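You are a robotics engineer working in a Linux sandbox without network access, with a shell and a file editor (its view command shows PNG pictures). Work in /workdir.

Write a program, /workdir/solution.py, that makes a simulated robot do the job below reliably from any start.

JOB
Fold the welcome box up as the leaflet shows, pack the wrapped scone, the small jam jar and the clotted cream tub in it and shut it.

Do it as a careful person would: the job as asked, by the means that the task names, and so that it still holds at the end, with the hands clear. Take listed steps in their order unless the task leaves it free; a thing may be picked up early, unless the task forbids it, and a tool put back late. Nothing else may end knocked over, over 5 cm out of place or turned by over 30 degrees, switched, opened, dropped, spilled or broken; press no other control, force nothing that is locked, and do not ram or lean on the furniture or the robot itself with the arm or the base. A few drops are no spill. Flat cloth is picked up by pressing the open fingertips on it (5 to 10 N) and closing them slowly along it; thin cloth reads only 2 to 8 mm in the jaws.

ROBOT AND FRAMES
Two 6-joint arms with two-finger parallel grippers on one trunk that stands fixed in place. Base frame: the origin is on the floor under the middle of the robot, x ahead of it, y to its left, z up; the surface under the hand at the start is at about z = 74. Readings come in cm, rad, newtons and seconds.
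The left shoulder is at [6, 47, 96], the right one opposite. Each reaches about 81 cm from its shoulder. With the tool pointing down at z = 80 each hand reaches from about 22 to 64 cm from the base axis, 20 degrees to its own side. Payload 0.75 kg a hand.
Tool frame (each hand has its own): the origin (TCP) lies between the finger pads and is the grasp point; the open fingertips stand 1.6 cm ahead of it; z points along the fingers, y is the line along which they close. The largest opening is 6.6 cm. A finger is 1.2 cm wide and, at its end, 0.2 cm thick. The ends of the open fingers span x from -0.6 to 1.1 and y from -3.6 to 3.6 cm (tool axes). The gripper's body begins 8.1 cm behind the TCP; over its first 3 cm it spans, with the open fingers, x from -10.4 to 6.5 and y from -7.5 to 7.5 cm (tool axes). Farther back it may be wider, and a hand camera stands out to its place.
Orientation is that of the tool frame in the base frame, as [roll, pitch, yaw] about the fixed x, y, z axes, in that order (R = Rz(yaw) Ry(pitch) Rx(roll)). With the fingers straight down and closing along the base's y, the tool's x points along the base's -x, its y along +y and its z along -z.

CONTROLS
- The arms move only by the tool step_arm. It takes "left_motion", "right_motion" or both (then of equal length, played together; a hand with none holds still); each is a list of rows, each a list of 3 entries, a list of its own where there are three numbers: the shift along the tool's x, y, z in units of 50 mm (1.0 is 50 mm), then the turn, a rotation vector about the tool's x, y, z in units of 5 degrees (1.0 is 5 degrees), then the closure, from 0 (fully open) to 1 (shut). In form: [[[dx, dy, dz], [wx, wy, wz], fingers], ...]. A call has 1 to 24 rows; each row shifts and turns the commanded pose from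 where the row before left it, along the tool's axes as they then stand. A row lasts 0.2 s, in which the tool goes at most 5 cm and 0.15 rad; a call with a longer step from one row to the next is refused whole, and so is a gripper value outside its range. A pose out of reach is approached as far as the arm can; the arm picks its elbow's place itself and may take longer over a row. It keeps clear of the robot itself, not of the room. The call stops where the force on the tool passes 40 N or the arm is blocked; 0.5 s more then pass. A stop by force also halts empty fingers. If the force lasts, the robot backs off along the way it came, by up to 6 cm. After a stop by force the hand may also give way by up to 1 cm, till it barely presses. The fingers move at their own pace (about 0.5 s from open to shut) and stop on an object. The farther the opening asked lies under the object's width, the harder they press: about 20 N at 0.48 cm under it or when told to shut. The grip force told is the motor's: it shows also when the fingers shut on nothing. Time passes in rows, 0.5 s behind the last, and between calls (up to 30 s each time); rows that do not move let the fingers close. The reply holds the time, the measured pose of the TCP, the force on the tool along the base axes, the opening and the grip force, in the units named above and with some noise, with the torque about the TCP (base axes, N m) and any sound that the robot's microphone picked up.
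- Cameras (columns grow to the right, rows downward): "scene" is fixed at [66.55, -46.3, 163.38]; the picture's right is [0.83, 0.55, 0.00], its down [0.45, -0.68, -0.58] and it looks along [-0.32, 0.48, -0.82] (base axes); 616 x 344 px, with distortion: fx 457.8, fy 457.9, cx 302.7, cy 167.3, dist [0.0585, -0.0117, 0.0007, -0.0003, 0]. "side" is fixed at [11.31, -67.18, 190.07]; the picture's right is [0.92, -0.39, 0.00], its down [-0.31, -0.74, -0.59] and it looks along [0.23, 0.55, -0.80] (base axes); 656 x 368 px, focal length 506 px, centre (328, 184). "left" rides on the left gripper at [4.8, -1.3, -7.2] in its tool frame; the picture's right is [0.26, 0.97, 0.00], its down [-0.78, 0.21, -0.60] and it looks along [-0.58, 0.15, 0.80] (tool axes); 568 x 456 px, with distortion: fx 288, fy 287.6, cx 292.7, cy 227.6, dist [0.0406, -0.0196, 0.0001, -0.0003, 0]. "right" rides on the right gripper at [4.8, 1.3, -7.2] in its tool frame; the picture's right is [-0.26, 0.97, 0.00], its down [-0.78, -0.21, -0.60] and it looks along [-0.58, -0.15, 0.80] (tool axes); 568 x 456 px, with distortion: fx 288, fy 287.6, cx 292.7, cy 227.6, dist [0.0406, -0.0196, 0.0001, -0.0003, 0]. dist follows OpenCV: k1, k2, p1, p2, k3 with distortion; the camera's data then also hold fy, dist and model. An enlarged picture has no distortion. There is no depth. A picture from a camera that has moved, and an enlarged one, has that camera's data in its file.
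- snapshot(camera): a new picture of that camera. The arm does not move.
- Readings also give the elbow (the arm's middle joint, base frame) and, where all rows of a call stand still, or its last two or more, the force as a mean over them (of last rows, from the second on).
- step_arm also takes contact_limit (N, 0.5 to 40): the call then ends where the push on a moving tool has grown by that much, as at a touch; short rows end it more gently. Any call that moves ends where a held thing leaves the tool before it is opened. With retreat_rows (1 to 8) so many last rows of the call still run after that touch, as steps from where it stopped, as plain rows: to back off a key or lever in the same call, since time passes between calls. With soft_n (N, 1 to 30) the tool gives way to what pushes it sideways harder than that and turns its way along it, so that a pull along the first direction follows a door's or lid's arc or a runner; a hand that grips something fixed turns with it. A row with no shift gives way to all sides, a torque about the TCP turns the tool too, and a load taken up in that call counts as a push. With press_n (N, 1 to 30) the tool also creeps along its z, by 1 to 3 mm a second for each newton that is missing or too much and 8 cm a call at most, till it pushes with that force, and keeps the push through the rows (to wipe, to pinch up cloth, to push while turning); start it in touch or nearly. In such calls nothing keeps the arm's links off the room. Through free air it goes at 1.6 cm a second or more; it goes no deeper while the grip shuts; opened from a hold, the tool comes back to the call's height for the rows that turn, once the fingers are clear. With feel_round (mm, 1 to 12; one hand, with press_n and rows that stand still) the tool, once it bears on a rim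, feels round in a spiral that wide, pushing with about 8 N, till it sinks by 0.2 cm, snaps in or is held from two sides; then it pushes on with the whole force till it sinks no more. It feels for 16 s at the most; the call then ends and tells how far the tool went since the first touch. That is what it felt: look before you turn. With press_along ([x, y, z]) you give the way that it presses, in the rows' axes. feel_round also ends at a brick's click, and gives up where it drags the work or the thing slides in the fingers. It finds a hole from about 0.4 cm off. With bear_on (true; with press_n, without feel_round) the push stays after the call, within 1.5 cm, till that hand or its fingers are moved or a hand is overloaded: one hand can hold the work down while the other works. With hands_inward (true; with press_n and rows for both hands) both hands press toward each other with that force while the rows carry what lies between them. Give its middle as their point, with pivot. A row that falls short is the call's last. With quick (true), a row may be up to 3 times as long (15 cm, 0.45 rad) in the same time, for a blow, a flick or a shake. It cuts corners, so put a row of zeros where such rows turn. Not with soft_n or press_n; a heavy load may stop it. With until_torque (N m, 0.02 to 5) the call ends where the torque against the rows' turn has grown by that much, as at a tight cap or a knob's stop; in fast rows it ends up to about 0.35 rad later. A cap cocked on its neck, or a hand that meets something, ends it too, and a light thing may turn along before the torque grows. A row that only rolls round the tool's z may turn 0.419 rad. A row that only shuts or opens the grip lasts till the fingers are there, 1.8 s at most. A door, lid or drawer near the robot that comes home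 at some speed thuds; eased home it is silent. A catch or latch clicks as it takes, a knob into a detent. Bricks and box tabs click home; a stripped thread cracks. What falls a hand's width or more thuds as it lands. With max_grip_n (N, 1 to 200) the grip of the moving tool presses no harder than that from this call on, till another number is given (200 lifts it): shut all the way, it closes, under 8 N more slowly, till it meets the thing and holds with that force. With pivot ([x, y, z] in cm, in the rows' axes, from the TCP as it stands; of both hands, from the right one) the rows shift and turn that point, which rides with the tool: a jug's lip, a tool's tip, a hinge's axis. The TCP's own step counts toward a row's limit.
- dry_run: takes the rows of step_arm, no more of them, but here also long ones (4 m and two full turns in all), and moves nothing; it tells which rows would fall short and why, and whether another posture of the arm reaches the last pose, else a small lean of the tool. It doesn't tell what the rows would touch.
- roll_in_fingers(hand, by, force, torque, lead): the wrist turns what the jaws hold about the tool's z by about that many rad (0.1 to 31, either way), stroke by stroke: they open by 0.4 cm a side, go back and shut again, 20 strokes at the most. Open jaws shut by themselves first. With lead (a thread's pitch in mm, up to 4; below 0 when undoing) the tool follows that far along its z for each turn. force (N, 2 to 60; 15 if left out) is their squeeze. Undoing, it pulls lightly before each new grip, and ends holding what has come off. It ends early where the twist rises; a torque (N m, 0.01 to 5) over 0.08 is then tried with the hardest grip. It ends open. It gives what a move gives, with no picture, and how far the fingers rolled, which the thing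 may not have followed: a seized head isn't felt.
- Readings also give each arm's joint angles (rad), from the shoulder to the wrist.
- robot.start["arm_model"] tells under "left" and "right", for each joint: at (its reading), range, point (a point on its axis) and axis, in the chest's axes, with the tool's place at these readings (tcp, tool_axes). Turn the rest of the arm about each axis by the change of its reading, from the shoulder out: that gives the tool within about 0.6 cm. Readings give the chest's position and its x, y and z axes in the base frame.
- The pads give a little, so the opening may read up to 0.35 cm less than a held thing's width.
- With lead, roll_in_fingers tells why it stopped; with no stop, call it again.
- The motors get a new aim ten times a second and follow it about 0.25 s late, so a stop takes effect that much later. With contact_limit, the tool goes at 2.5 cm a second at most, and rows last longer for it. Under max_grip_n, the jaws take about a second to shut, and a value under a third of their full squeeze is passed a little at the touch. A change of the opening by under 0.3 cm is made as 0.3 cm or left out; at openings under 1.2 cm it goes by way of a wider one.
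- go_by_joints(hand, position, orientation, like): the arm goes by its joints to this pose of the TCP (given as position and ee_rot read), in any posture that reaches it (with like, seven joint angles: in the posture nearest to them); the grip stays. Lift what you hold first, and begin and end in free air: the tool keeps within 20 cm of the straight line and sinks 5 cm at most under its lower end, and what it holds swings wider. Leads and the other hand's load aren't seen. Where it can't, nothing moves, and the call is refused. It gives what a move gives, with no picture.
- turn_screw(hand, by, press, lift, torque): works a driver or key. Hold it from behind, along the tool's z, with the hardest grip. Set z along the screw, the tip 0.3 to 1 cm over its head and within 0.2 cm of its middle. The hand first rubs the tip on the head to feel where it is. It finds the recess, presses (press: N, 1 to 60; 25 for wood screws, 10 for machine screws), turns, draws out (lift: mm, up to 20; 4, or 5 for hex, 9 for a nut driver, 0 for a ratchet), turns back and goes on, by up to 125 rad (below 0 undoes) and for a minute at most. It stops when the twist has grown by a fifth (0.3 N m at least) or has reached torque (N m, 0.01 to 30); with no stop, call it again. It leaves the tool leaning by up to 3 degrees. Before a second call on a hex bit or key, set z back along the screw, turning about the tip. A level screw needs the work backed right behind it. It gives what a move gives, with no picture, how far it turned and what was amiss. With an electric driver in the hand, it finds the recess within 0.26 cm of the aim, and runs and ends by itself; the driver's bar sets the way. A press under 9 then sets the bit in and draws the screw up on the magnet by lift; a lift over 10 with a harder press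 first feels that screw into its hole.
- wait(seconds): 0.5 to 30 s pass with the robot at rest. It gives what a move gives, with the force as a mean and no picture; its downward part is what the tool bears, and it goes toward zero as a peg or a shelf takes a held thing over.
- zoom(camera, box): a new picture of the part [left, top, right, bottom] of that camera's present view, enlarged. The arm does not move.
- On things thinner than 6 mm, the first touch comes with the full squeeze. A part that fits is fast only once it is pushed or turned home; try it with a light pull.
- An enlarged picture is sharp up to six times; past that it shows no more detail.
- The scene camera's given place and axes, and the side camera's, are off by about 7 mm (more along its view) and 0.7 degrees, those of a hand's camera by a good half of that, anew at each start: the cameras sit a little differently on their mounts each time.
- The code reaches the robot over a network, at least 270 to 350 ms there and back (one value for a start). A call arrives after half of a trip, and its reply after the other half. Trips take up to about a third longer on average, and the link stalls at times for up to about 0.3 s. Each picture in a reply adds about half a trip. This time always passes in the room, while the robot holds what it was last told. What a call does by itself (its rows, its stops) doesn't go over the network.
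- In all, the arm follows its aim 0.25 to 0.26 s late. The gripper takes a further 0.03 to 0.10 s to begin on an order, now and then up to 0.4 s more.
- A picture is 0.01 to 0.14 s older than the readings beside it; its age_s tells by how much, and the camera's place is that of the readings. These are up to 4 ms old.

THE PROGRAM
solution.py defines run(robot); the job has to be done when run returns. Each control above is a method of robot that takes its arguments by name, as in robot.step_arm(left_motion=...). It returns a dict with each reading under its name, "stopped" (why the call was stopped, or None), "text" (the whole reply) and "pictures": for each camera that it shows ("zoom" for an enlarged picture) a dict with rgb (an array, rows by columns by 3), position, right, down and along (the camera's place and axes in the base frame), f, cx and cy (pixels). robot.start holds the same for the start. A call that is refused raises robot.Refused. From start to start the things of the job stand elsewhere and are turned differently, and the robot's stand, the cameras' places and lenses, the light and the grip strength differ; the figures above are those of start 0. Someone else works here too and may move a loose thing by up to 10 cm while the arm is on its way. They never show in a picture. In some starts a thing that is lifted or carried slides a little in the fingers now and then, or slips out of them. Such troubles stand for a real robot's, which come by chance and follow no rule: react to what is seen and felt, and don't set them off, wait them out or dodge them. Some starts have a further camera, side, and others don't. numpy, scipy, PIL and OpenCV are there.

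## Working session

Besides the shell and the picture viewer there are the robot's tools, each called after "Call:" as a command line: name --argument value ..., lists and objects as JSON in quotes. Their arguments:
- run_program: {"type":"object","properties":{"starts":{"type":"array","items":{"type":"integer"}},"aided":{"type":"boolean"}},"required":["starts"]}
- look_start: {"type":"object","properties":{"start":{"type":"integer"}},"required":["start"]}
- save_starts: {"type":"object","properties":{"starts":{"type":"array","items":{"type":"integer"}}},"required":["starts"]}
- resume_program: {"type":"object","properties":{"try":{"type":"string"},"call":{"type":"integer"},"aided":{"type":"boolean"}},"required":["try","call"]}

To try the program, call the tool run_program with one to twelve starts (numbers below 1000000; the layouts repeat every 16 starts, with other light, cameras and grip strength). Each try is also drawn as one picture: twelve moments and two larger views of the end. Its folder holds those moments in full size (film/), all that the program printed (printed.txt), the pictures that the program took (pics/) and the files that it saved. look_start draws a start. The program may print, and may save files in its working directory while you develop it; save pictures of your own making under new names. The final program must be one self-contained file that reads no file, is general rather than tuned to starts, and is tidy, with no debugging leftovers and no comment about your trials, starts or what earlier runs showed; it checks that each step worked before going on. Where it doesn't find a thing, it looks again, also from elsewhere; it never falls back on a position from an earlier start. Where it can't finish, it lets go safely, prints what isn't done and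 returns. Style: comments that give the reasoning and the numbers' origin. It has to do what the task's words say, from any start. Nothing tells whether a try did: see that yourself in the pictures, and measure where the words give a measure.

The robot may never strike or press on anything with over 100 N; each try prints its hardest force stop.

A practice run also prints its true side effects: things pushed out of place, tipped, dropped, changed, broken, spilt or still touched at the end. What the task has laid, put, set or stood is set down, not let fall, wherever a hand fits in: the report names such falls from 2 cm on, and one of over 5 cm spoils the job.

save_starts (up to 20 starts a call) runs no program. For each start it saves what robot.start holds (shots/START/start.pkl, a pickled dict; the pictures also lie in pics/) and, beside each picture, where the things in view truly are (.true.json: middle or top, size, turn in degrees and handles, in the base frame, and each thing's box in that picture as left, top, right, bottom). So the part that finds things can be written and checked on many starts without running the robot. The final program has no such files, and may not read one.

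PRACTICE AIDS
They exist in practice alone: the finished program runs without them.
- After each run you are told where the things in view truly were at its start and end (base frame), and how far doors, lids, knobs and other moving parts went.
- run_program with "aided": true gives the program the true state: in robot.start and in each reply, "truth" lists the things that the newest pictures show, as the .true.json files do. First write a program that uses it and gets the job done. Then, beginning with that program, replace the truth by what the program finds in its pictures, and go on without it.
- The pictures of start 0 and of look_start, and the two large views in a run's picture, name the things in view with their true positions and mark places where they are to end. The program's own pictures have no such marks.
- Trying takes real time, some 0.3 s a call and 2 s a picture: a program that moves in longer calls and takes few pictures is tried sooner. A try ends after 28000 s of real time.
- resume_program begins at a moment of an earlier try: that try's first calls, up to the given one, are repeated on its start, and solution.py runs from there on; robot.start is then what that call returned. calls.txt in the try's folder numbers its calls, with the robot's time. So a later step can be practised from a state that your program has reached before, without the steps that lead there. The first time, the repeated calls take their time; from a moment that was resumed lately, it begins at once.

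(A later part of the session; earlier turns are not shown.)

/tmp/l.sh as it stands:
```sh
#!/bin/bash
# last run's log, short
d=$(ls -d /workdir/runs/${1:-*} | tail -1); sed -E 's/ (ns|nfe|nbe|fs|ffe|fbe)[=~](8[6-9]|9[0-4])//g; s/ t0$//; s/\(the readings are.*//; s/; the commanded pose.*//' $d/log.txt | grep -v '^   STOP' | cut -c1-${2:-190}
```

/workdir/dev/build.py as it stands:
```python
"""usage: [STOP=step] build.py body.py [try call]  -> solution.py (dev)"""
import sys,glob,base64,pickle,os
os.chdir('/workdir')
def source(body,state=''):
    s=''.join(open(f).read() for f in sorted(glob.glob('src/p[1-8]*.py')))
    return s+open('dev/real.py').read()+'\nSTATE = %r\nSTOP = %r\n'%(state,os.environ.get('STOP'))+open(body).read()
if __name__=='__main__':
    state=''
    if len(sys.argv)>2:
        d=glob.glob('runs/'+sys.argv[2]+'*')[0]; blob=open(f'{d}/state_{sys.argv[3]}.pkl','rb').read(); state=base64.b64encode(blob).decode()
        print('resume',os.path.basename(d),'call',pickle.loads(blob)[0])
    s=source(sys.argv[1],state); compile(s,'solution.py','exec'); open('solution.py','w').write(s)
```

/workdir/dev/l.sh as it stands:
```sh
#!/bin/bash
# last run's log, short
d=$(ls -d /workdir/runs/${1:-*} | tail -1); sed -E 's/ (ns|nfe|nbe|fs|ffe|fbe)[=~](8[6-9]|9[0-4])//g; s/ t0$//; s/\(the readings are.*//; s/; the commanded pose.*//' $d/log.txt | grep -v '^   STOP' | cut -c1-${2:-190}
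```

Call:
run_program --starts '[3,6,8,9,10,11,12,13]' --aided true

```text
start 3: the program ran to its end; ended at 1536 s after 693 calls; force stops 0; side effects: none; picture: runs/089_start3/film.png
truly, at the start (base frame, cm): welcome box middle [45.2, 22.0, 74.1], turned 17.0 degrees; wrapped scone middle [57.6, -10.6, 75.5], turned -80.0 degrees; welcome box inside top [45.2, 22.1, 74.3], turned 17.0 degrees; small jam jar middle [47.7, -9.0, 75.6], turned -99.0 degrees; clotted cream tub middle [38.4, -25.6, 75.3], turned 93.0 degrees; welcome box left front ear middle [37.6, 8.3, 74.1], turned to -0.0 degrees (shut 90.0, open 0.0); welcome box left side middle [34.4, 18.6, 74.1], turned to -0.0 degrees (shut 90.0, open 0.0); welcome box front wall middle [48.4, 11.6, 74.1], turned to -0.0 degrees (shut 90.0, open 0.0); welcome box wall top middle [49.3, 8.8, 74.1], turned to -0.0 degrees (shut 90.0, open 0.0); welcome box inner wall middle [50.2, 6.0, 74.1], turned to -0.0 degrees (shut 90.0, open 0.0); welcome box left back ear middle [31.2, 28.8, 74.1], turned to 0.0 degrees (shut 90.0, open 0.0); welcome box back wall middle [42.0, 32.3, 74.1], turned to -0.0 degrees (shut 90.0, open 0.0); welcome box right front ear middle [59.2, 15.1, 74.1], turned to -0.0 degrees (shut 90.0, open 0.0); welcome box right side middle [56.0, 25.3, 74.1], turned to -0.0 degrees (shut 90.0, open 0.0); welcome box left lid wing middle [29.0, 39.4, 74.1], turned to 0.0 degrees (shut 90.0, open 0.0); welcome box right back ear middle [52.8, 35.6, 74.1], turned to 0.0 degrees (shut 90.0, open 0.0)
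truly, at the end (base frame, cm): welcome box middle [36.1, 2.4, 74.1], turned -1.0 degrees; wrapped scone middle [33.0, 4.6, 75.8], turned -116.0 degrees; welcome box inside top [36.2, 2.6, 74.3], turned -1.0 degrees; small jam jar middle [40.1, 4.9, 75.9], turned -104.0 degrees; clotted cream tub middle [36.0, -0.9, 75.6], turned 149.0 degrees; welcome box wall top middle [36.0, -5.4, 79.4], turned to 93.1 degrees (shut 90.0, open 0.0); welcome box left front ear middle [30.4, -5.3, 76.7], turned to 89.6 degrees (shut 90.0, open 0.0); welcome box front wall middle [36.0, -5.7, 76.8], turned to 89.5 degrees (shut 90.0, open 0.0); welcome box inner wall middle [36.0, -5.0, 76.8], turned to 86.2 degrees (shut 90.0, open 0.0); welcome box lid flap middle [36.0, -4.6, 76.6], turned to 85.1 degrees (shut 90.0, open 0.0); welcome box left side middle [27.6, 2.6, 76.8], turned to 91.3 degrees (shut 90.0, open 0.0); welcome box lid middle [36.2, 3.1, 79.1], turned to 94.7 degrees (shut 90.0, open 0.0); welcome box left lid wing middle [28.4, 3.0, 77.1], turned to 102.6 degrees (shut 90.0, open 0.0); welcome box right front ear middle [41.7, -5.5, 76.7], turned to 89.6 degrees (shut 90.0, open 0.0); welcome box right lid wing middle [44.1, 2.8, 77.1], turned to 97.6 degrees (shut 90.0, open 0.0); welcome box right side middle [44.7, 2.3, 76.8], turned to 91.2 degrees (shut 90.0, open 0.0)
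truly, parts that move: welcome box left front ear turns from 90 (shut) to 0 (open) degrees: -0 at the start, -75.3 to 152.9 on the way, 89.6 at the end; welcome box left side turns from 90 (shut) to 0 (open) degrees: -0 at the start, -0.6 to 160 on the way, 91.3 at the end; welcome box front wall turns from 90 (shut) to 0 (open) degrees: -0 at the start, -0 to 90.6 on the way, 89.5 at the end; welcome box wall top turns from 90 (shut) to 0 (open) degrees: -0 at the start, -0 to 95 on the way, 93.1 at the end; welcome box inner wall turns from 90 (shut) to 0 (open) degrees: -0 at the start, -0 to 133.6 on the way, 86.2 at the end; welcome box left back ear turns from 90 (shut) to 0 (open) degrees: 0 at the start, -75.3 to 156.6 on the way, 89.5 at the end; welcome box back wall turns from 90 (shut) to 0 (open) degrees: -0 at the start, -2.2 to 90.5 on the way, 87.8 at the end; welcome box right front ear turns from 90 (shut) to 0 (open) degrees: -0 at the start, -77.8 to 156.2 on the way, 89.6 at the end
DONE #693 t=1535

start 6: the program ran to its end; ended at 1991 s after 873 calls; force stops 0; side effects: none; picture: runs/089_start6/film.png
truly, at the start (base frame, cm): welcome box middle [45.4, 17.6, 74.1], turned 19.0 degrees; wrapped scone middle [32.2, -7.6, 75.5], turned 85.0 degrees; welcome box inside top [45.4, 17.8, 74.3], turned 19.0 degrees; small jam jar middle [50.2, -4.5, 75.6], turned -111.0 degrees; clotted cream tub middle [46.9, -15.6, 75.3], turned -111.0 degrees; welcome box left side middle [34.7, 13.9, 74.1], turned to -0.0 degrees (shut 90.0, open 0.0); welcome box left back ear middle [31.2, 24.0, 74.1], turned to 0.0 degrees (shut 90.0, open 0.0); welcome box back wall middle [41.9, 27.8, 74.1], turned to -0.0 degrees (shut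 90.0, open 0.0); welcome box left front ear middle [38.3, 3.7, 74.1], turned to -0.0 degrees (shut 90.0, open 0.0); welcome box left lid wing middle [28.7, 34.5, 74.1], turned to 0.0 degrees (shut 90.0, open 0.0); welcome box front wall middle [49.0, 7.4, 74.1], turned to -0.0 degrees (shut 90.0, open 0.0); welcome box lid middle [38.5, 37.6, 74.1], turned to 0.0 degrees (shut 90.0, open 0.0); welcome box right side middle [56.1, 21.3, 74.1], turned to -0.0 degrees (shut 90.0, open 0.0); welcome box right back ear middle [52.6, 31.5, 74.1], turned to 0.0 degrees (shut 90.0, open 0.0); welcome box inner wall middle [50.9, 1.8, 74.1], turned to -0.0 degrees (shut 90.0, open 0.0); welcome box wall top middle [50.0, 4.6, 74.1], turned to -0.0 degrees (shut 90.0, open 0.0)
truly, at the end (base frame, cm): welcome box middle [35.2, 2.4, 74.1], turned -1.0 degrees; wrapped scone middle [32.3, 4.6, 75.8], turned 28.0 degrees; welcome box inside top [35.2, 2.5, 74.3], turned -1.0 degrees; small jam jar middle [39.6, 4.9, 75.9], turned -116.0 degrees; clotted cream tub middle [35.3, -0.6, 75.6], turned -59.0 degrees; welcome box wall top middle [35.1, -5.5, 79.4], turned to 93.1 degrees (shut 90.0, open 0.0); welcome box left front ear middle [29.4, -5.4, 76.7], turned to 89.6 degrees (shut 90.0, open 0.0); welcome box front wall middle [35.1, -5.8, 76.8], turned to 89.5 degrees (shut 90.0, open 0.0); welcome box inner wall middle [35.1, -5.1, 76.8], turned to 86.2 degrees (shut 90.0, open 0.0); welcome box lid flap middle [35.1, -4.7, 76.6], turned to 85.1 degrees (shut 90.0, open 0.0); welcome box lid middle [35.2, 3.1, 79.1], turned to 94.6 degrees (shut 90.0, open 0.0); welcome box left side middle [26.6, 2.5, 76.8], turned to 91.3 degrees (shut 90.0, open 0.0); welcome box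 left lid wing middle [27.5, 3.0, 77.1], turned to 102.6 degrees (shut 90.0, open 0.0); welcome box right front ear middle [40.7, -5.6, 76.8], turned to 89.6 degrees (shut 90.0, open 0.0); welcome box right lid wing middle [43.0, 2.6, 77.1], turned to 101.8 degrees (shut 90.0, open 0.0); welcome box right side middle [43.8, 2.2, 76.8], turned to 90.9 degrees (shut 90.0, open 0.0)
truly, parts that move: welcome box left side turns from 90 (shut) to 0 (open) degrees: -0 at the start, -0.6 to 159.8 on the way, 91.3 at the end; welcome box left back ear turns from 90 (shut) to 0 (open) degrees: 0 at the start, -74.6 to 155.8 on the way, 89.5 at the end; welcome box back wall turns from 90 (shut) to 0 (open) degrees: -0 at the start, -2.3 to 90.5 on the way, 87.8 at the end; welcome box left front ear turns from 90 (shut) to 0 (open) degrees: -0 at the start, -74.7 to 154 on the way, 89.6 at the end; welcome box left lid wing turns from 90 (shut) to 0 (open) degrees: 0 at the start, 0 to 172 on the way, 102.6 at the end; welcome box front wall turns from 90 (shut) to 0 (open) degrees: -0 at the start, -0 to 90.6 on the way, 89.5 at the end; welcome box lid turns from 90 (shut) to 0 (open) degrees: 0 at the start, -1 to 94.7 on the way, 94.6 at the end; welcome box right side turns from 90 (shut) to 0 (open) degrees: -0 at the start, -0 to 160.8 on the way, 90.9 at the end
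DONE #873 t=1990

start 8: the program ran to its end; ended at 1560 s after 702 calls; force stops 0; side effects: none; picture: runs/089_start8/film.png
truly, at the start (base frame, cm): welcome box middle [47.9, 19.6, 74.1], turned -6.0 degrees; wrapped scone middle [53.0, -8.5, 75.5], turned -118.0 degrees; welcome box inside top [47.9, 19.7, 74.3], turned -6.0 degrees; small jam jar middle [37.6, -7.3, 75.6], turned -129.0 degrees; clotted cream tub middle [34.0, -17.1, 75.3], turned 95.0 degrees; welcome box left front ear middle [35.6, 10.0, 74.1], turned to -0.0 degrees (shut 90.0, open 0.0); welcome box left side middle [36.6, 20.7, 74.1], turned to -0.0 degrees (shut 90.0, open 0.0); welcome box inner wall middle [46.3, 2.9, 74.1], turned to -0.0 degrees (shut 90.0, open 0.0); welcome box front wall middle [46.9, 8.8, 74.1], turned to -0.0 degrees (shut 90.0, open 0.0); welcome box left back ear middle [37.7, 31.4, 74.1], turned to 0.0 degrees (shut 90.0, open 0.0); welcome box wall top middle [46.6, 5.8, 74.1], turned to -0.0 degrees (shut 90.0, open 0.0); welcome box back wall middle [48.9, 30.4, 74.1], turned to -0.0 degrees (shut 90.0, open 0.0); welcome box right front ear middle [58.1, 7.8, 74.1], turned to -0.0 degrees (shut 90.0, open 0.0); welcome box right side middle [59.2, 18.5, 74.1], turned to -0.0 degrees (shut 90.0, open 0.0); welcome box left lid wing middle [39.8, 41.9, 74.1], turned to 0.0 degrees (shut 90.0, open 0.0); welcome box lid middle [49.9, 40.6, 74.1], turned to 0.0 degrees (shut 90.0, open 0.0)
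truly, at the end (base frame, cm): welcome box middle [35.9, 2.3, 74.1], turned 0.0 degrees; wrapped scone middle [32.3, 4.4, 75.8], turned -156.0 degrees; welcome box inside top [35.9, 2.4, 74.3], turned 0.0 degrees; small jam jar middle [39.5, 4.6, 75.9], turned -143.0 degrees; clotted cream tub middle [35.9, -1.1, 75.6], turned 137.0 degrees; welcome box wall top middle [35.8, -5.6, 79.4], turned to 92.8 degrees (shut 90.0, open 0.0); welcome box left front ear middle [30.2, -5.6, 76.7], turned to 89.6 degrees (shut 90.0, open 0.0); welcome box front wall middle [35.8, -5.9, 76.8], turned to 89.5 degrees (shut 90.0, open 0.0); welcome box inner wall middle [35.8, -5.2, 76.8], turned to 86.4 degrees (shut 90.0, open 0.0); welcome box lid flap middle [35.8, -4.8, 76.6], turned to 85.1 degrees (shut 90.0, open 0.0); welcome box left side middle [27.3, 2.3, 76.8], turned to 91.4 degrees (shut 90.0, open 0.0); welcome box lid middle [35.9, 3.0, 79.1], turned to 94.6 degrees (shut 90.0, open 0.0); welcome box left lid wing middle [28.1, 2.7, 77.1], turned to 102.8 degrees (shut 90.0, open 0.0); welcome box right front ear middle [41.5, -5.6, 76.8], turned to 89.6 degrees (shut 90.0, open 0.0); welcome box right lid wing middle [43.6, 2.7, 77.1], turned to 102.3 degrees (shut 90.0, open 0.0); welcome box right side middle [44.5, 2.2, 76.8], turned to 90.9 degrees (shut 90.0, open 0.0)
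truly, parts that move: welcome box left front ear turns from 90 (shut) to 0 (open) degrees: -0 at the start, -74.3 to 152.5 on the way, 89.6 at the end; welcome box left side turns from 90 (shut) to 0 (open) degrees: -0 at the start, -0.5 to 159.7 on the way, 91.4 at the end; welcome box inner wall turns from 90 (shut) to 0 (open) degrees: -0 at the start, -0 to 134.3 on the way, 86.4 at the end; welcome box front wall turns from 90 (shut) to 0 (open) degrees: -0 at the start, -0 to 90.6 on the way, 89.5 at the end; welcome box left back ear turns from 90 (shut) to 0 (open) degrees: 0 at the start, -74.2 to 155.5 on the way, 89.5 at the end; welcome box wall top turns from 90 (shut) to 0 (open) degrees: -0 at the start, -0 to 94.7 on the way, 92.8 at the end; welcome box back wall turns from 90 (shut) to 0 (open) degrees: -0 at the start, -2.3 to 90.5 on the way, 87.8 at the end; welcome box right front ear turns from 90 (shut) to 0 (open) degrees: -0 at the start, -78.5 to 153.9 on the way, 89.6 at the end
DONE #702 t=1560

start 9: the program ran to its end; ended at 1458 s after 619 calls; force stops 0; side effects: none; picture: runs/089_start9/film.png
truly, at the start (base frame, cm): welcome box middle [40.3, 12.2, 74.1], turned -1.0 degrees; wrapped scone middle [34.9, -14.4, 75.5], turned 71.0 degrees; welcome box inside top [40.3, 12.3, 74.3], turned -1.0 degrees; small jam jar middle [50.1, -16.2, 75.6], turned -86.0 degrees; clotted cream tub middle [28.6, -24.7, 75.3], turned 46.0 degrees; welcome box left side middle [29.0, 12.4, 74.1], turned to -0.0 degrees (shut 90.0, open 0.0); welcome box left front ear middle [28.8, 1.6, 74.1], turned to -0.0 degrees (shut 90.0, open 0.0); welcome box front wall middle [40.1, 1.3, 74.1], turned to -0.0 degrees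 (shut 90.0, open 0.0); welcome box wall top middle [40.1, -1.6, 74.1], turned to -0.0 degrees (shut 90.0, open 0.0); welcome box inner wall middle [40.0, -4.6, 74.1], turned to -0.0 degrees (shut 90.0, open 0.0); welcome box left back ear middle [29.2, 23.1, 74.1], turned to 0.0 degrees (shut 90.0, open 0.0); welcome box back wall middle [40.5, 23.0, 74.1], turned to -0.0 degrees (shut 90.0, open 0.0); welcome box right side middle [51.6, 12.0, 74.1], turned to -0.0 degrees (shut 90.0, open 0.0); welcome box right front ear middle [51.4, 1.2, 74.1], turned to -0.0 degrees (shut 90.0, open 0.0); welcome box right back ear middle [51.8, 22.7, 74.1], turned to 0.0 degrees (shut 90.0, open 0.0); welcome box left lid wing middle [30.5, 33.8, 74.1], turned to 0.0 degrees (shut 90.0, open 0.0)
truly, at the end (base frame, cm): welcome box middle [35.0, 1.8, 74.1], turned 0.0 degrees; wrapped scone middle [31.3, 4.0, 75.8], turned 26.0 degrees; welcome box inside top [35.0, 2.0, 74.3], turned 0.0 degrees; small jam jar middle [38.8, 4.1, 75.9], turned -82.0 degrees; clotted cream tub middle [34.8, -1.8, 75.6], turned 92.0 degrees; welcome box wall top middle [35.0, -6.1, 79.4], turned to 92.7 degrees (shut 90.0, open 0.0); welcome box left front ear middle [29.4, -6.0, 76.7], turned to 89.6 degrees (shut 90.0, open 0.0); welcome box front wall middle [35.0, -6.4, 76.8], turned to 89.5 degrees (shut 90.0, open 0.0); welcome box inner wall middle [35.0, -5.7, 76.8], turned to 86.5 degrees (shut 90.0, open 0.0); welcome box lid flap middle [35.0, -5.2, 76.8], turned to 86.0 degrees (shut 90.0, open 0.0); welcome box left lid wing middle [27.3, 2.2, 77.2], turned to 102.9 degrees (shut 90.0, open 0.0); welcome box lid middle [35.0, 2.5, 79.2], turned to 93.8 degrees (shut 90.0, open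 0.0); welcome box left side middle [26.4, 1.8, 76.8], turned to 91.3 degrees (shut 90.0, open 0.0); welcome box right front ear middle [40.7, -6.1, 76.8], turned to 89.6 degrees (shut 90.0, open 0.0); welcome box right lid wing middle [42.8, 2.2, 77.2], turned to 102.7 degrees (shut 90.0, open 0.0); welcome box right side middle [43.6, 1.8, 76.8], turned to 90.8 degrees (shut 90.0, open 0.0)
truly, parts that move: welcome box left side turns from 90 (shut) to 0 (open) degrees: -0 at the start, -0.3 to 158.7 on the way, 91.3 at the end; welcome box left front ear turns from 90 (shut) to 0 (open) degrees: -0 at the start, -71.2 to 154.4 on the way, 89.6 at the end; welcome box front wall turns from 90 (shut) to 0 (open) degrees: -0 at the start, -0 to 90.6 on the way, 89.5 at the end; welcome box wall top turns from 90 (shut) to 0 (open) degrees: -0 at the start, -0 to 94.4 on the way, 92.7 at the end; welcome box inner wall turns from 90 (shut) to 0 (open) degrees: -0 at the start, -0 to 134.9 on the way, 86.5 at the end; welcome box left back ear turns from 90 (shut) to 0 (open) degrees: 0 at the start, -71.2 to 156.8 on the way, 90.9 at the end; welcome box back wall turns from 90 (shut) to 0 (open) degrees: -0 at the start, -2.9 to 90.5 on the way, 87.8 at the end; welcome box right side turns from 90 (shut) to 0 (open) degrees: -0 at the start, -0 to 160.7 on the way, 90.8 at the end
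DONE #619 t=1458

start 10: the program ran to its end; ended at 1394 s after 622 calls; force stops 0; side effects: none; picture: runs/089_start10/film.png
truly, at the start (base frame, cm): welcome box middle [46.8, 7.2, 74.1], turned 12.0 degrees; wrapped scone middle [45.0, -20.7, 75.5], turned -175.0 degrees; welcome box inside top [46.8, 7.4, 74.3], turned 12.0 degrees; small jam jar middle [34.2, -26.5, 75.6], turned 109.0 degrees; clotted cream tub middle [65.6, -10.0, 75.3], turned -94.0 degrees; welcome box left side middle [35.8, 4.9, 74.1], turned to -0.0 degrees (shut 90.0, open 0.0); welcome box left back ear middle [33.6, 15.4, 74.1], turned to 0.0 degrees (shut 90.0, open 0.0); welcome box left front ear middle [38.0, -5.6, 74.1], turned to -0.0 degrees (shut 90.0, open 0.0); welcome box back wall middle [44.6, 17.8, 74.1], turned to -0.0 degrees (shut 90.0, open 0.0); welcome box front wall middle [49.1, -3.4, 74.1], turned to -0.0 degrees (shut 90.0, open 0.0); welcome box wall top middle [49.7, -6.3, 74.1], turned to -0.0 degrees (shut 90.0, open 0.0); welcome box left lid wing middle [32.4, 26.1, 74.1], turned to 0.0 degrees (shut 90.0, open 0.0); welcome box inner wall middle [50.3, -9.2, 74.1], turned to -0.0 degrees (shut 90.0, open 0.0); welcome box lid middle [42.5, 27.9, 74.1], turned to 0.0 degrees (shut 90.0, open 0.0); welcome box right side middle [57.9, 9.5, 74.1], turned to -0.0 degrees (shut 90.0, open 0.0); welcome box right back ear middle [55.7, 20.1, 74.1], turned to 0.0 degrees (shut 90.0, open 0.0)
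truly, at the end (base frame, cm): welcome box middle [35.6, 1.8, 74.1], turned -1.0 degrees; wrapped scone middle [32.2, 3.9, 75.8], turned 150.0 degrees; welcome box inside top [35.6, 2.0, 74.3], turned -1.0 degrees; clotted cream tub middle [35.4, -1.5, 75.6], turned -16.0 degrees; welcome box wall top middle [35.6, -6.1, 79.4], turned to 93.1 degrees (shut 90.0, open 0.0); welcome box left front ear middle [29.9, -6.0, 76.7], turned to 89.6 degrees (shut 90.0, open 0.0); welcome box front wall middle [35.5, -6.4, 76.8], turned to 89.5 degrees (shut 90.0, open 0.0); welcome box inner wall middle [35.6, -5.7, 76.8], turned to 86.1 degrees (shut 90.0, open 0.0); welcome box lid flap middle [35.6, -5.2, 76.7], turned to 85.5 degrees (shut 90.0, open 0.0); welcome box lid middle [35.6, 2.5, 79.2], turned to 94.2 degrees (shut 90.0, open 0.0); welcome box left side middle [27.0, 1.9, 76.8], turned to 91.3 degrees (shut 90.0, open 0.0); welcome box left lid wing middle [27.8, 2.3, 77.1], turned to 100.0 degrees (shut 90.0, open 0.0); welcome box right front ear middle [41.2, -6.1, 76.7], turned to 89.6 degrees (shut 90.0, open 0.0); welcome box right lid wing middle [43.4, 2.2, 77.2], turned to 102.8 degrees (shut 90.0, open 0.0); welcome box right side middle [44.2, 1.7, 76.8], turned to 91.1 degrees (shut 90.0, open 0.0); welcome box left back ear middle [30.0, 9.7, 76.7], turned to 89.6 degrees (shut 90.0, open 0.0)
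truly, parts that move: welcome box left side turns from 90 (shut) to 0 (open) degrees: -0 at the start, -0.8 to 160.1 on the way, 91.3 at the end; welcome box left back ear turns from 90 (shut) to 0 (open) degrees: 0 at the start, -75.7 to 154.1 on the way, 89.6 at the end; welcome box left front ear turns from 90 (shut) to 0 (open) degrees: -0 at the start, -75.7 to 152.1 on the way, 89.6 at the end; welcome box back wall turns from 90 (shut) to 0 (open) degrees: -0 at the start, -2.3 to 90.5 on the way, 87.8 at the end; welcome box front wall turns from 90 (shut) to 0 (open) degrees: -0 at the start, -0 to 90.6 on the way, 89.5 at the end; welcome box wall top turns from 90 (shut) to 0 (open) degrees: -0 at the start, -0 to 95 on the way, 93.1 at the end; welcome box left lid wing turns from 90 (shut) to 0 (open) degrees: 0 at the start, 0 to 171.2 on the way, 100 at the end; welcome box inner wall turns from 90 (shut) to 0 (open) degrees: -0 at the start, -0 to 136.3 on the way, 86.1 at the end
DONE #622 t=1393

start 11: the program ran to its end; ended at 1834 s after 806 calls; force stops 0; side effects: none; picture: runs/089_start11/film.png
truly, at the start (base frame, cm): welcome box middle [48.2, 15.4, 74.1], turned -5.0 degrees; wrapped scone middle [31.4, -21.9, 75.5], turned -21.0 degrees; welcome box inside top [48.2, 15.6, 74.3], turned -5.0 degrees; small jam jar middle [45.1, -15.9, 75.6], turned 162.0 degrees; clotted cream tub middle [63.1, -25.2, 75.3], turned -64.0 degrees; welcome box inner wall middle [46.7, -1.3, 74.1], turned to -0.0 degrees (shut 90.0, open 0.0); welcome box wall top middle [46.9, 1.6, 74.1], turned to -0.0 degrees (shut 90.0, open 0.0); welcome box left front ear middle [35.9, 5.7, 74.1], turned to -0.0 degrees (shut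 90.0, open 0.0); welcome box left side middle [36.9, 16.4, 74.1], turned to -0.0 degrees (shut 90.0, open 0.0); welcome box front wall middle [47.2, 4.6, 74.1], turned to -0.0 degrees (shut 90.0, open 0.0); welcome box left back ear middle [37.9, 27.1, 74.1], turned to 0.0 degrees (shut 90.0, open 0.0); welcome box right front ear middle [58.5, 3.7, 74.1], turned to -0.0 degrees (shut 90.0, open 0.0); welcome box back wall middle [49.1, 26.2, 74.1], turned to -0.0 degrees (shut 90.0, open 0.0); welcome box right side middle [59.4, 14.4, 74.1], turned to -0.0 degrees (shut 90.0, open 0.0); welcome box left lid wing middle [39.9, 37.7, 74.1], turned to 0.0 degrees (shut 90.0, open 0.0); welcome box right back ear middle [60.4, 25.1, 74.1], turned to 0.0 degrees (shut 90.0, open 0.0)
truly, at the end (base frame, cm): welcome box middle [35.6, 1.9, 74.1], turned -1.0 degrees; wrapped scone middle [32.5, 4.0, 75.8], turned -66.0 degrees; welcome box inside top [35.6, 2.0, 74.3], turned -1.0 degrees; small jam jar middle [39.6, 4.1, 75.9], turned 160.0 degrees; clotted cream tub middle [35.7, -1.3, 75.6], turned 4.0 degrees; welcome box wall top middle [35.4, -6.0, 79.4], turned to 92.7 degrees (shut 90.0, open 0.0); welcome box left front ear middle [29.7, -5.8, 76.8], turned to 89.6 degrees (shut 90.0, open 0.0); welcome box front wall middle [35.4, -6.3, 76.8], turned to 89.5 degrees (shut 90.0, open 0.0); welcome box inner wall middle [35.4, -5.6, 76.8], turned to 86.5 degrees (shut 90.0, open 0.0); welcome box lid flap middle [35.4, -5.1, 76.6], turned to 85.1 degrees (shut 90.0, open 0.0); welcome box lid middle [35.6, 2.6, 79.1], turned to 94.7 degrees (shut 90.0, open 0.0); welcome box left side middle [26.9, 2.1, 76.8], turned to 89.7 degrees (shut 90.0, open 0.0);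 welcome box left lid wing middle [27.8, 2.5, 77.1], turned to 102.4 degrees (shut 90.0, open 0.0); welcome box right front ear middle [41.1, -6.1, 76.7], turned to 89.6 degrees (shut 90.0, open 0.0); welcome box right lid wing middle [43.7, 2.1, 77.1], turned to 91.6 degrees (shut 90.0, open 0.0); welcome box right side middle [44.2, 1.7, 76.8], turned to 91.1 degrees (shut 90.0, open 0.0)
truly, parts that move: welcome box inner wall turns from 90 (shut) to 0 (open) degrees: -0 at the start, -0.1 to 140.1 on the way, 86.5 at the end; welcome box wall top turns from 90 (shut) to 0 (open) degrees: -0 at the start, -0.1 to 94.5 on the way, 92.7 at the end; welcome box left front ear turns from 90 (shut) to 0 (open) degrees: -0 at the start, -75.6 to 153.3 on the way, 89.6 at the end; welcome box left side turns from 90 (shut) to 0 (open) degrees: -0 at the start, -1 to 160.1 on the way, 89.7 at the end; welcome box front wall turns from 90 (shut) to 0 (open) degrees: -0 at the start, -0 to 90.6 on the way, 89.5 at the end; welcome box left back ear turns from 90 (shut) to 0 (open) degrees: 0 at the start, -75.6 to 153.7 on the way, 89.5 at the end; welcome box right front ear turns from 90 (shut) to 0 (open) degrees: -0 at the start, -77 to 160.9 on the way, 89.6 at the end; welcome box back wall turns from 90 (shut) to 0 (open) degrees: -0 at the start, -2.2 to 90.5 on the way, 87.8 at the end
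  #101 calibrate the arms ! stopped in row 5 (left hand): the held thing left the tool; the commanded pose is now th
DONE #806 t=1833

start 12: the program ran to its end; ended at 516 s after 254 calls; force stops 0; side effects: none; picture: runs/089_start12/film.png
truly, at the start (base frame, cm): welcome box middle [38.6, 21.2, 74.1], turned 4.0 degrees; wrapped scone middle [41.2, -9.7, 75.5], turned 165.0 degrees; welcome box inside top [38.6, 21.4, 74.3], turned 4.0 degrees; small jam jar middle [53.9, -17.1, 75.6], turned -145.0 degrees; clotted cream tub middle [28.3, -16.8, 75.3], turned -138.0 degrees; welcome box front wall middle [39.3, 10.4, 74.1], turned to -0.0 degrees (shut 90.0, open 0.0); welcome box left side middle [27.3, 20.5, 74.1], turned to -0.0 degrees (shut 90.0, open 0.0); welcome box wall top middle [39.5, 7.5, 74.1], turned to -0.0 degrees (shut 90.0, open 0.0); welcome box back wall middle [37.9, 32.1, 74.1], turned to -0.0 degrees (shut 90.0, open 0.0); welcome box left front ear middle [28.0, 9.8, 74.1], turned to -0.0 degrees (shut 90.0, open 0.0); welcome box right side middle [49.9, 22.0, 74.1], turned to -0.0 degrees (shut 90.0, open 0.0); welcome box inner wall middle [39.6, 4.5, 74.1], turned to -0.0 degrees (shut 90.0, open 0.0); welcome box right front ear middle [50.5, 11.2, 74.1], turned to -0.0 degrees (shut 90.0, open 0.0); welcome box left back ear middle [26.6, 31.3, 74.1], turned to 0.0 degrees (shut 90.0, open 0.0); welcome box right back ear middle [49.2, 32.7, 74.1], turned to 0.0 degrees (shut 90.0, open 0.0); welcome box lid middle [37.2, 42.3, 74.1], turned to 0.0 degrees (shut 90.0, open 0.0)
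truly, at the end (base frame, cm): welcome box middle [38.6, 21.2, 74.1], turned 4.0 degrees; wrapped scone middle [54.5, -24.9, 75.5], turned 143.0 degrees; welcome box inside top [38.6, 21.4, 74.3], turned 4.0 degrees; small jam jar middle [53.9, -17.1, 75.6], turned -145.0 degrees; clotted cream tub middle [28.3, -16.8, 75.3], turned -138.0 degrees; welcome box left front ear middle [28.0, 9.8, 74.1], turned to -0.0 degrees (shut 90.0, open 0.0); welcome box inner wall middle [39.6, 4.5, 74.1], turned to -0.0 degrees (shut 90.0, open 0.0); welcome box wall top middle [39.5, 7.5, 74.1], turned to -0.0 degrees (shut 90.0, open 0.0); welcome box front wall middle [39.3, 10.4, 74.1], turned to -0.0 degrees (shut 90.0, open 0.0); welcome box back wall middle [37.9, 32.1, 74.1], turned to -0.0 degrees (shut 90.0, open 0.0); welcome box left back ear middle [26.6, 31.3, 74.1], turned to 0.0 degrees (shut 90.0, open 0.0); welcome box lid middle [37.2, 42.3, 74.1], turned to 0.0 degrees (shut 90.0, open 0.0); welcome box left side middle [27.3, 20.5, 74.1], turned to -0.0 degrees (shut 90.0, open 0.0); welcome box left lid wing middle [27.0, 42.0, 74.1], turned to 0.0 degrees (shut 90.0, open 0.0); welcome box right back ear middle [49.2, 32.7, 74.1], turned to 0.0 degrees (shut 90.0, open 0.0); welcome box right lid wing middle [47.4, 43.3, 74.1], turned to 0.0 degrees (shut 90.0, open 0.0)
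truly, parts that move: welcome box front wall turns from 90 (shut) to 0 (open) degrees: -0 at the start, -0 to -0 on the way, -0 at the end; welcome box left side turns from 90 (shut) to 0 (open) degrees: -0 at the start, -0 to -0 on the way, -0 at the end; welcome box wall top turns from 90 (shut) to 0 (open) degrees: -0 at the start, -0 to -0 on the way, -0 at the end; welcome box back wall turns from 90 (shut) to 0 (open) degrees: -0 at the start, -0 to -0 on the way, -0 at the end; welcome box left front ear turns from 90 (shut) to 0 (open) degrees: -0 at the start, -0 to -0 on the way, -0 at the end; welcome box right side turns from 90 (shut) to 0 (open) degrees: -0 at the start, -0 to -0 on the way, -0 at the end; welcome box inner wall turns from 90 (shut) to 0 (open) degrees: -0 at the start, -0 to -0 on the way, -0 at the end; welcome box right front ear turns from 90 (shut) to 0 (open) degrees: -0 at the start, -0 to -0 on the way, -0 at the end
  #75 move the tub out of the way ! the tub is not where it was
  #101 move the tub out of the way ! the tub is not where it was
  #127 move the tub out of the way ! the tub is not where it was
  #153 move the tub out of the way ! the tub is not where it was
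  #179 move the tub out of the way ! the tub is not where it was
  #205 move the tub out of the way ! the tub is not where it was
  #231 move the tub out of the way ! the tub is not where it was
FAILED Trouble('could not move the tub out of the way')   File "solution.py", line 1793, in work
#254 t=515

start 13: the program ran to its end; ended at 1446 s after 635 calls; force stops 0; side effects: none; picture: runs/089_start13/film.png
truly, at the start (base frame, cm): welcome box middle [36.5, 9.6, 74.1], turned 8.0 degrees; wrapped scone middle [56.1, -11.2, 75.5], turned 140.0 degrees; welcome box inside top [36.5, 9.8, 74.3], turned 8.0 degrees; small jam jar middle [37.9, -16.4, 75.6], turned 19.0 degrees; clotted cream tub middle [36.8, -26.2, 75.3], turned -172.0 degrees; welcome box left side middle [25.3, 8.0, 74.1], turned to -0.0 degrees (shut 90.0, open 0.0); welcome box front wall middle [38.1, -1.1, 74.1], turned to -0.0 degrees (shut 90.0, open 0.0); welcome box back wall middle [34.9, 20.3, 74.1], turned to -0.0 degrees (shut 90.0, open 0.0); welcome box wall top middle [38.5, -4.0, 74.1], turned to -0.0 degrees (shut 90.0, open 0.0); welcome box left front ear middle [26.9, -2.7, 74.1], turned to -0.0 degrees (shut 90.0, open 0.0); welcome box right side middle [47.7, 11.3, 74.1], turned to -0.0 degrees (shut 90.0, open 0.0); welcome box left back ear middle [23.7, 18.6, 74.1], turned to 0.0 degrees (shut 90.0, open 0.0); welcome box inner wall middle [38.9, -7.0, 74.1], turned to -0.0 degrees (shut 90.0, open 0.0); welcome box right front ear middle [49.2, 0.6, 74.1], turned to -0.0 degrees (shut 90.0, open 0.0); welcome box right back ear middle [46.1, 21.9, 74.1], turned to 0.0 degrees (shut 90.0, open 0.0); welcome box lid middle [33.4, 30.5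, 74.1], turned to 0.0 degrees (shut 90.0, open 0.0)
truly, at the end (base frame, cm): welcome box middle [35.7, 2.7, 74.1], turned 0.0 degrees; wrapped scone middle [32.4, 5.0, 75.8], turned 104.0 degrees; welcome box inside top [35.7, 2.9, 74.3], turned 0.0 degrees; small jam jar middle [39.3, 5.0, 75.9], turned 12.0 degrees; clotted cream tub middle [35.7, -0.7, 75.6], turned -116.0 degrees; welcome box wall top middle [35.8, -5.1, 79.4], turned to 91.7 degrees (shut 90.0, open 0.0); welcome box left front ear middle [30.1, -5.2, 76.7], turned to 89.6 degrees (shut 90.0, open 0.0); welcome box front wall middle [35.8, -5.5, 76.8], turned to 89.5 degrees (shut 90.0, open 0.0); welcome box inner wall middle [35.8, -4.8, 76.8], turned to 87.6 degrees (shut 90.0, open 0.0); welcome box lid flap middle [35.8, -4.3, 76.6], turned to 85.1 degrees (shut 90.0, open 0.0); welcome box left side middle [27.1, 2.6, 76.8], turned to 91.4 degrees (shut 90.0, open 0.0); welcome box left lid wing middle [27.9, 3.1, 77.1], turned to 99.9 degrees (shut 90.0, open 0.0); welcome box lid middle [35.7, 3.4, 79.1], turned to 94.6 degrees (shut 90.0, open 0.0); welcome box right front ear middle [41.4, -5.1, 76.7], turned to 89.6 degrees (shut 90.0, open 0.0); welcome box right lid wing middle [43.5, 3.2, 77.1], turned to 102.2 degrees (shut 90.0, open 0.0); welcome box left back ear middle [30.0, 10.5, 76.7], turned to 89.5 degrees (shut 90.0, open 0.0)
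truly, parts that move: welcome box left side turns from 90 (shut) to 0 (open) degrees: -0 at the start, -0 to 159.7 on the way, 91.4 at the end; welcome box front wall turns from 90 (shut) to 0 (open) degrees: -0 at the start, -0 to 90.6 on the way, 89.5 at the end; welcome box back wall turns from 90 (shut) to 0 (open) degrees: -0 at the start, -2.3 to 90.5 on the way, 87.8 at the end; welcome box wall top turns from 90 (shut) to 0 (open) degrees: -0 at the start, -0 to 94.4 on the way, 91.7 at the end; welcome box left front ear turns from 90 (shut) to 0 (open) degrees: -0 at the start, -74.4 to 152.4 on the way, 89.6 at the end; welcome box right side turns from 90 (shut) to 0 (open) degrees: -0 at the start, -0.2 to 160.9 on the way, 91.4 at the end; welcome box left back ear turns from 90 (shut) to 0 (open) degrees: 0 at the start, -74.4 to 154 on the way, 89.5 at the end; welcome box inner wall turns from 90 (shut) to 0 (open) degrees: -0 at the start, -0 to 136.3 on the way, 87.6 at the end
  #551 pack the jar ! the jar is not where it was
DONE #635 t=1445
```

```bash
cd /workdir
for s in 3 6 8 9 10 11 13; do echo "== $s: $(grep -E '^\[' runs/089_start$s/log.txt | sed -E 's/^\[[0-9]+ t=[0-9]+\] //' | uniq -c | awk '$1>1' | tr -s ' ' | tr '\n' ';') missed=$(grep -c missed runs/089_start$s/log.txt) lowlooks=$(grep -E 'look 0\.[0-4]' runs/089_start$s/log.txt | wc -l)"; done; dev/l.sh 089_start12 | sed -n 1,16p; dev/l.sh 089_start13 | grep -A12 'pack the jar' | cut -c1-120 | head -16
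```

```text
== 3:  missed=3 lowlooks=0
== 6:  3 fold the near back ear; 6 fold the near front ear; missed=0 lowlooks=0
== 8:  missed=2 lowlooks=0
== 9:  missed=0 lowlooks=0
== 10:  missed=0 lowlooks=0
== 11:  2 calibrate the arms; 2 lock the front; missed=4 lowlooks=2
== 13:  2 pack the jar; missed=0 lowlooks=0
  #47 views [11, 9] 
  #47 misfits [1.6 1.1 0.8 1.6 0.9 2.3 1.8 0.5 1.6 0.8 0.7 1.9 1.7 1.  1.3 1.5 0.7 1.1
 1.4 2.1] 
  #49 food {'scone': (0.77, [41.0, -10.1]), 'jar': (0.59, [53.4, -17.6]), 'tub': (0.17, [53.1, -17.8])} 
  #51 food {'scone': (0.77, [41.0, -10.1]), 'jar': (0.93, [53.5, -17.5]), 'tub': (0.22, [53.4, -17.5])} 
  #53 food {'scone': (0.94, [41.0, -9.9]), 'jar': (0.94, [53.5, -17.4]), 'tub': (0.22, [53.4, -17.5])} 
  #56 food {'scone': (0.94, [41.0, -9.9]), 'jar': (0.95, [53.3, -16.9]), 'tub': (0.22, [53.4, -17.5])} 
  #58 food {'scone': (0.94, [41.0, -9.9]), 'jar': (0.95, [53.3, -16.9]), 'tub': (0.75, [28.0, -16.9])} 
  #61 food {'scone': (0.94, [41.0, -9.9]), 'jar': (0.95, [53.3, -16.9]), 'tub': (0.75, [28.0, -16.9])} 
[61 t=113] move the scone out of the way
  #64 scone 0.99 off [-0.1  0.1] 
  => box(38.6 21.1 2.9) 
[71 t=132] move the tub out of the way
  #75 tub 0.10 off [-0.9 -0.6] 
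  #75 ! the tub is not where it was 
  #80 food {'scone': (0.87, [53.9, -25.3]), 'jar': (0.65, [53.5, -17.6]), 'tub': (0.16, [53.3, -17.5])} 
[547 t=1256] pack the jar
  #551 jar 0.00 off [-0. -0.] 
  #551 ! the jar is not where it was 
  #557 food {'jar': (0.0, [20.1, 0.1]), 'tub': (0.13, [31.0, 11.7])} 
  #559 food {'jar': (0.98, [44.4, -25.9]), 'tub': (0.83, [61.3, -25.2])} 
  #561 food {'jar': (0.98, [44.4, -25.9]), 'tub': (0.84, [61.4, -24.9])} 
  #567 look 0.73 err(0.09 -0.21 0.3) 
  => box(35.6 3.1 -0.1) front~90 top=92 inner=87 back=26 flap=59 nw=100 fw=103
[567 t=1293] pack the jar
  #570 jar 0.93 off [ 0. -0.] 
  #580 jar in the box 0.92 off [-0.2  0.1] 
  => box(35.6 3.1 0.2) front=90 top=92 inner=87 back=26 flap=59 nw~100 fw~103
[580 t=1320] pack the tub
  #584 tub 0.99 off [-0.1 -0.2] 
  #593 tub in the box 0.98 off [-0.1 -0. ] 
  => box(35.6 3.1 0.2) front=90 top=92 inner=87 back=26 flap=59 nw~100 fw~103
```

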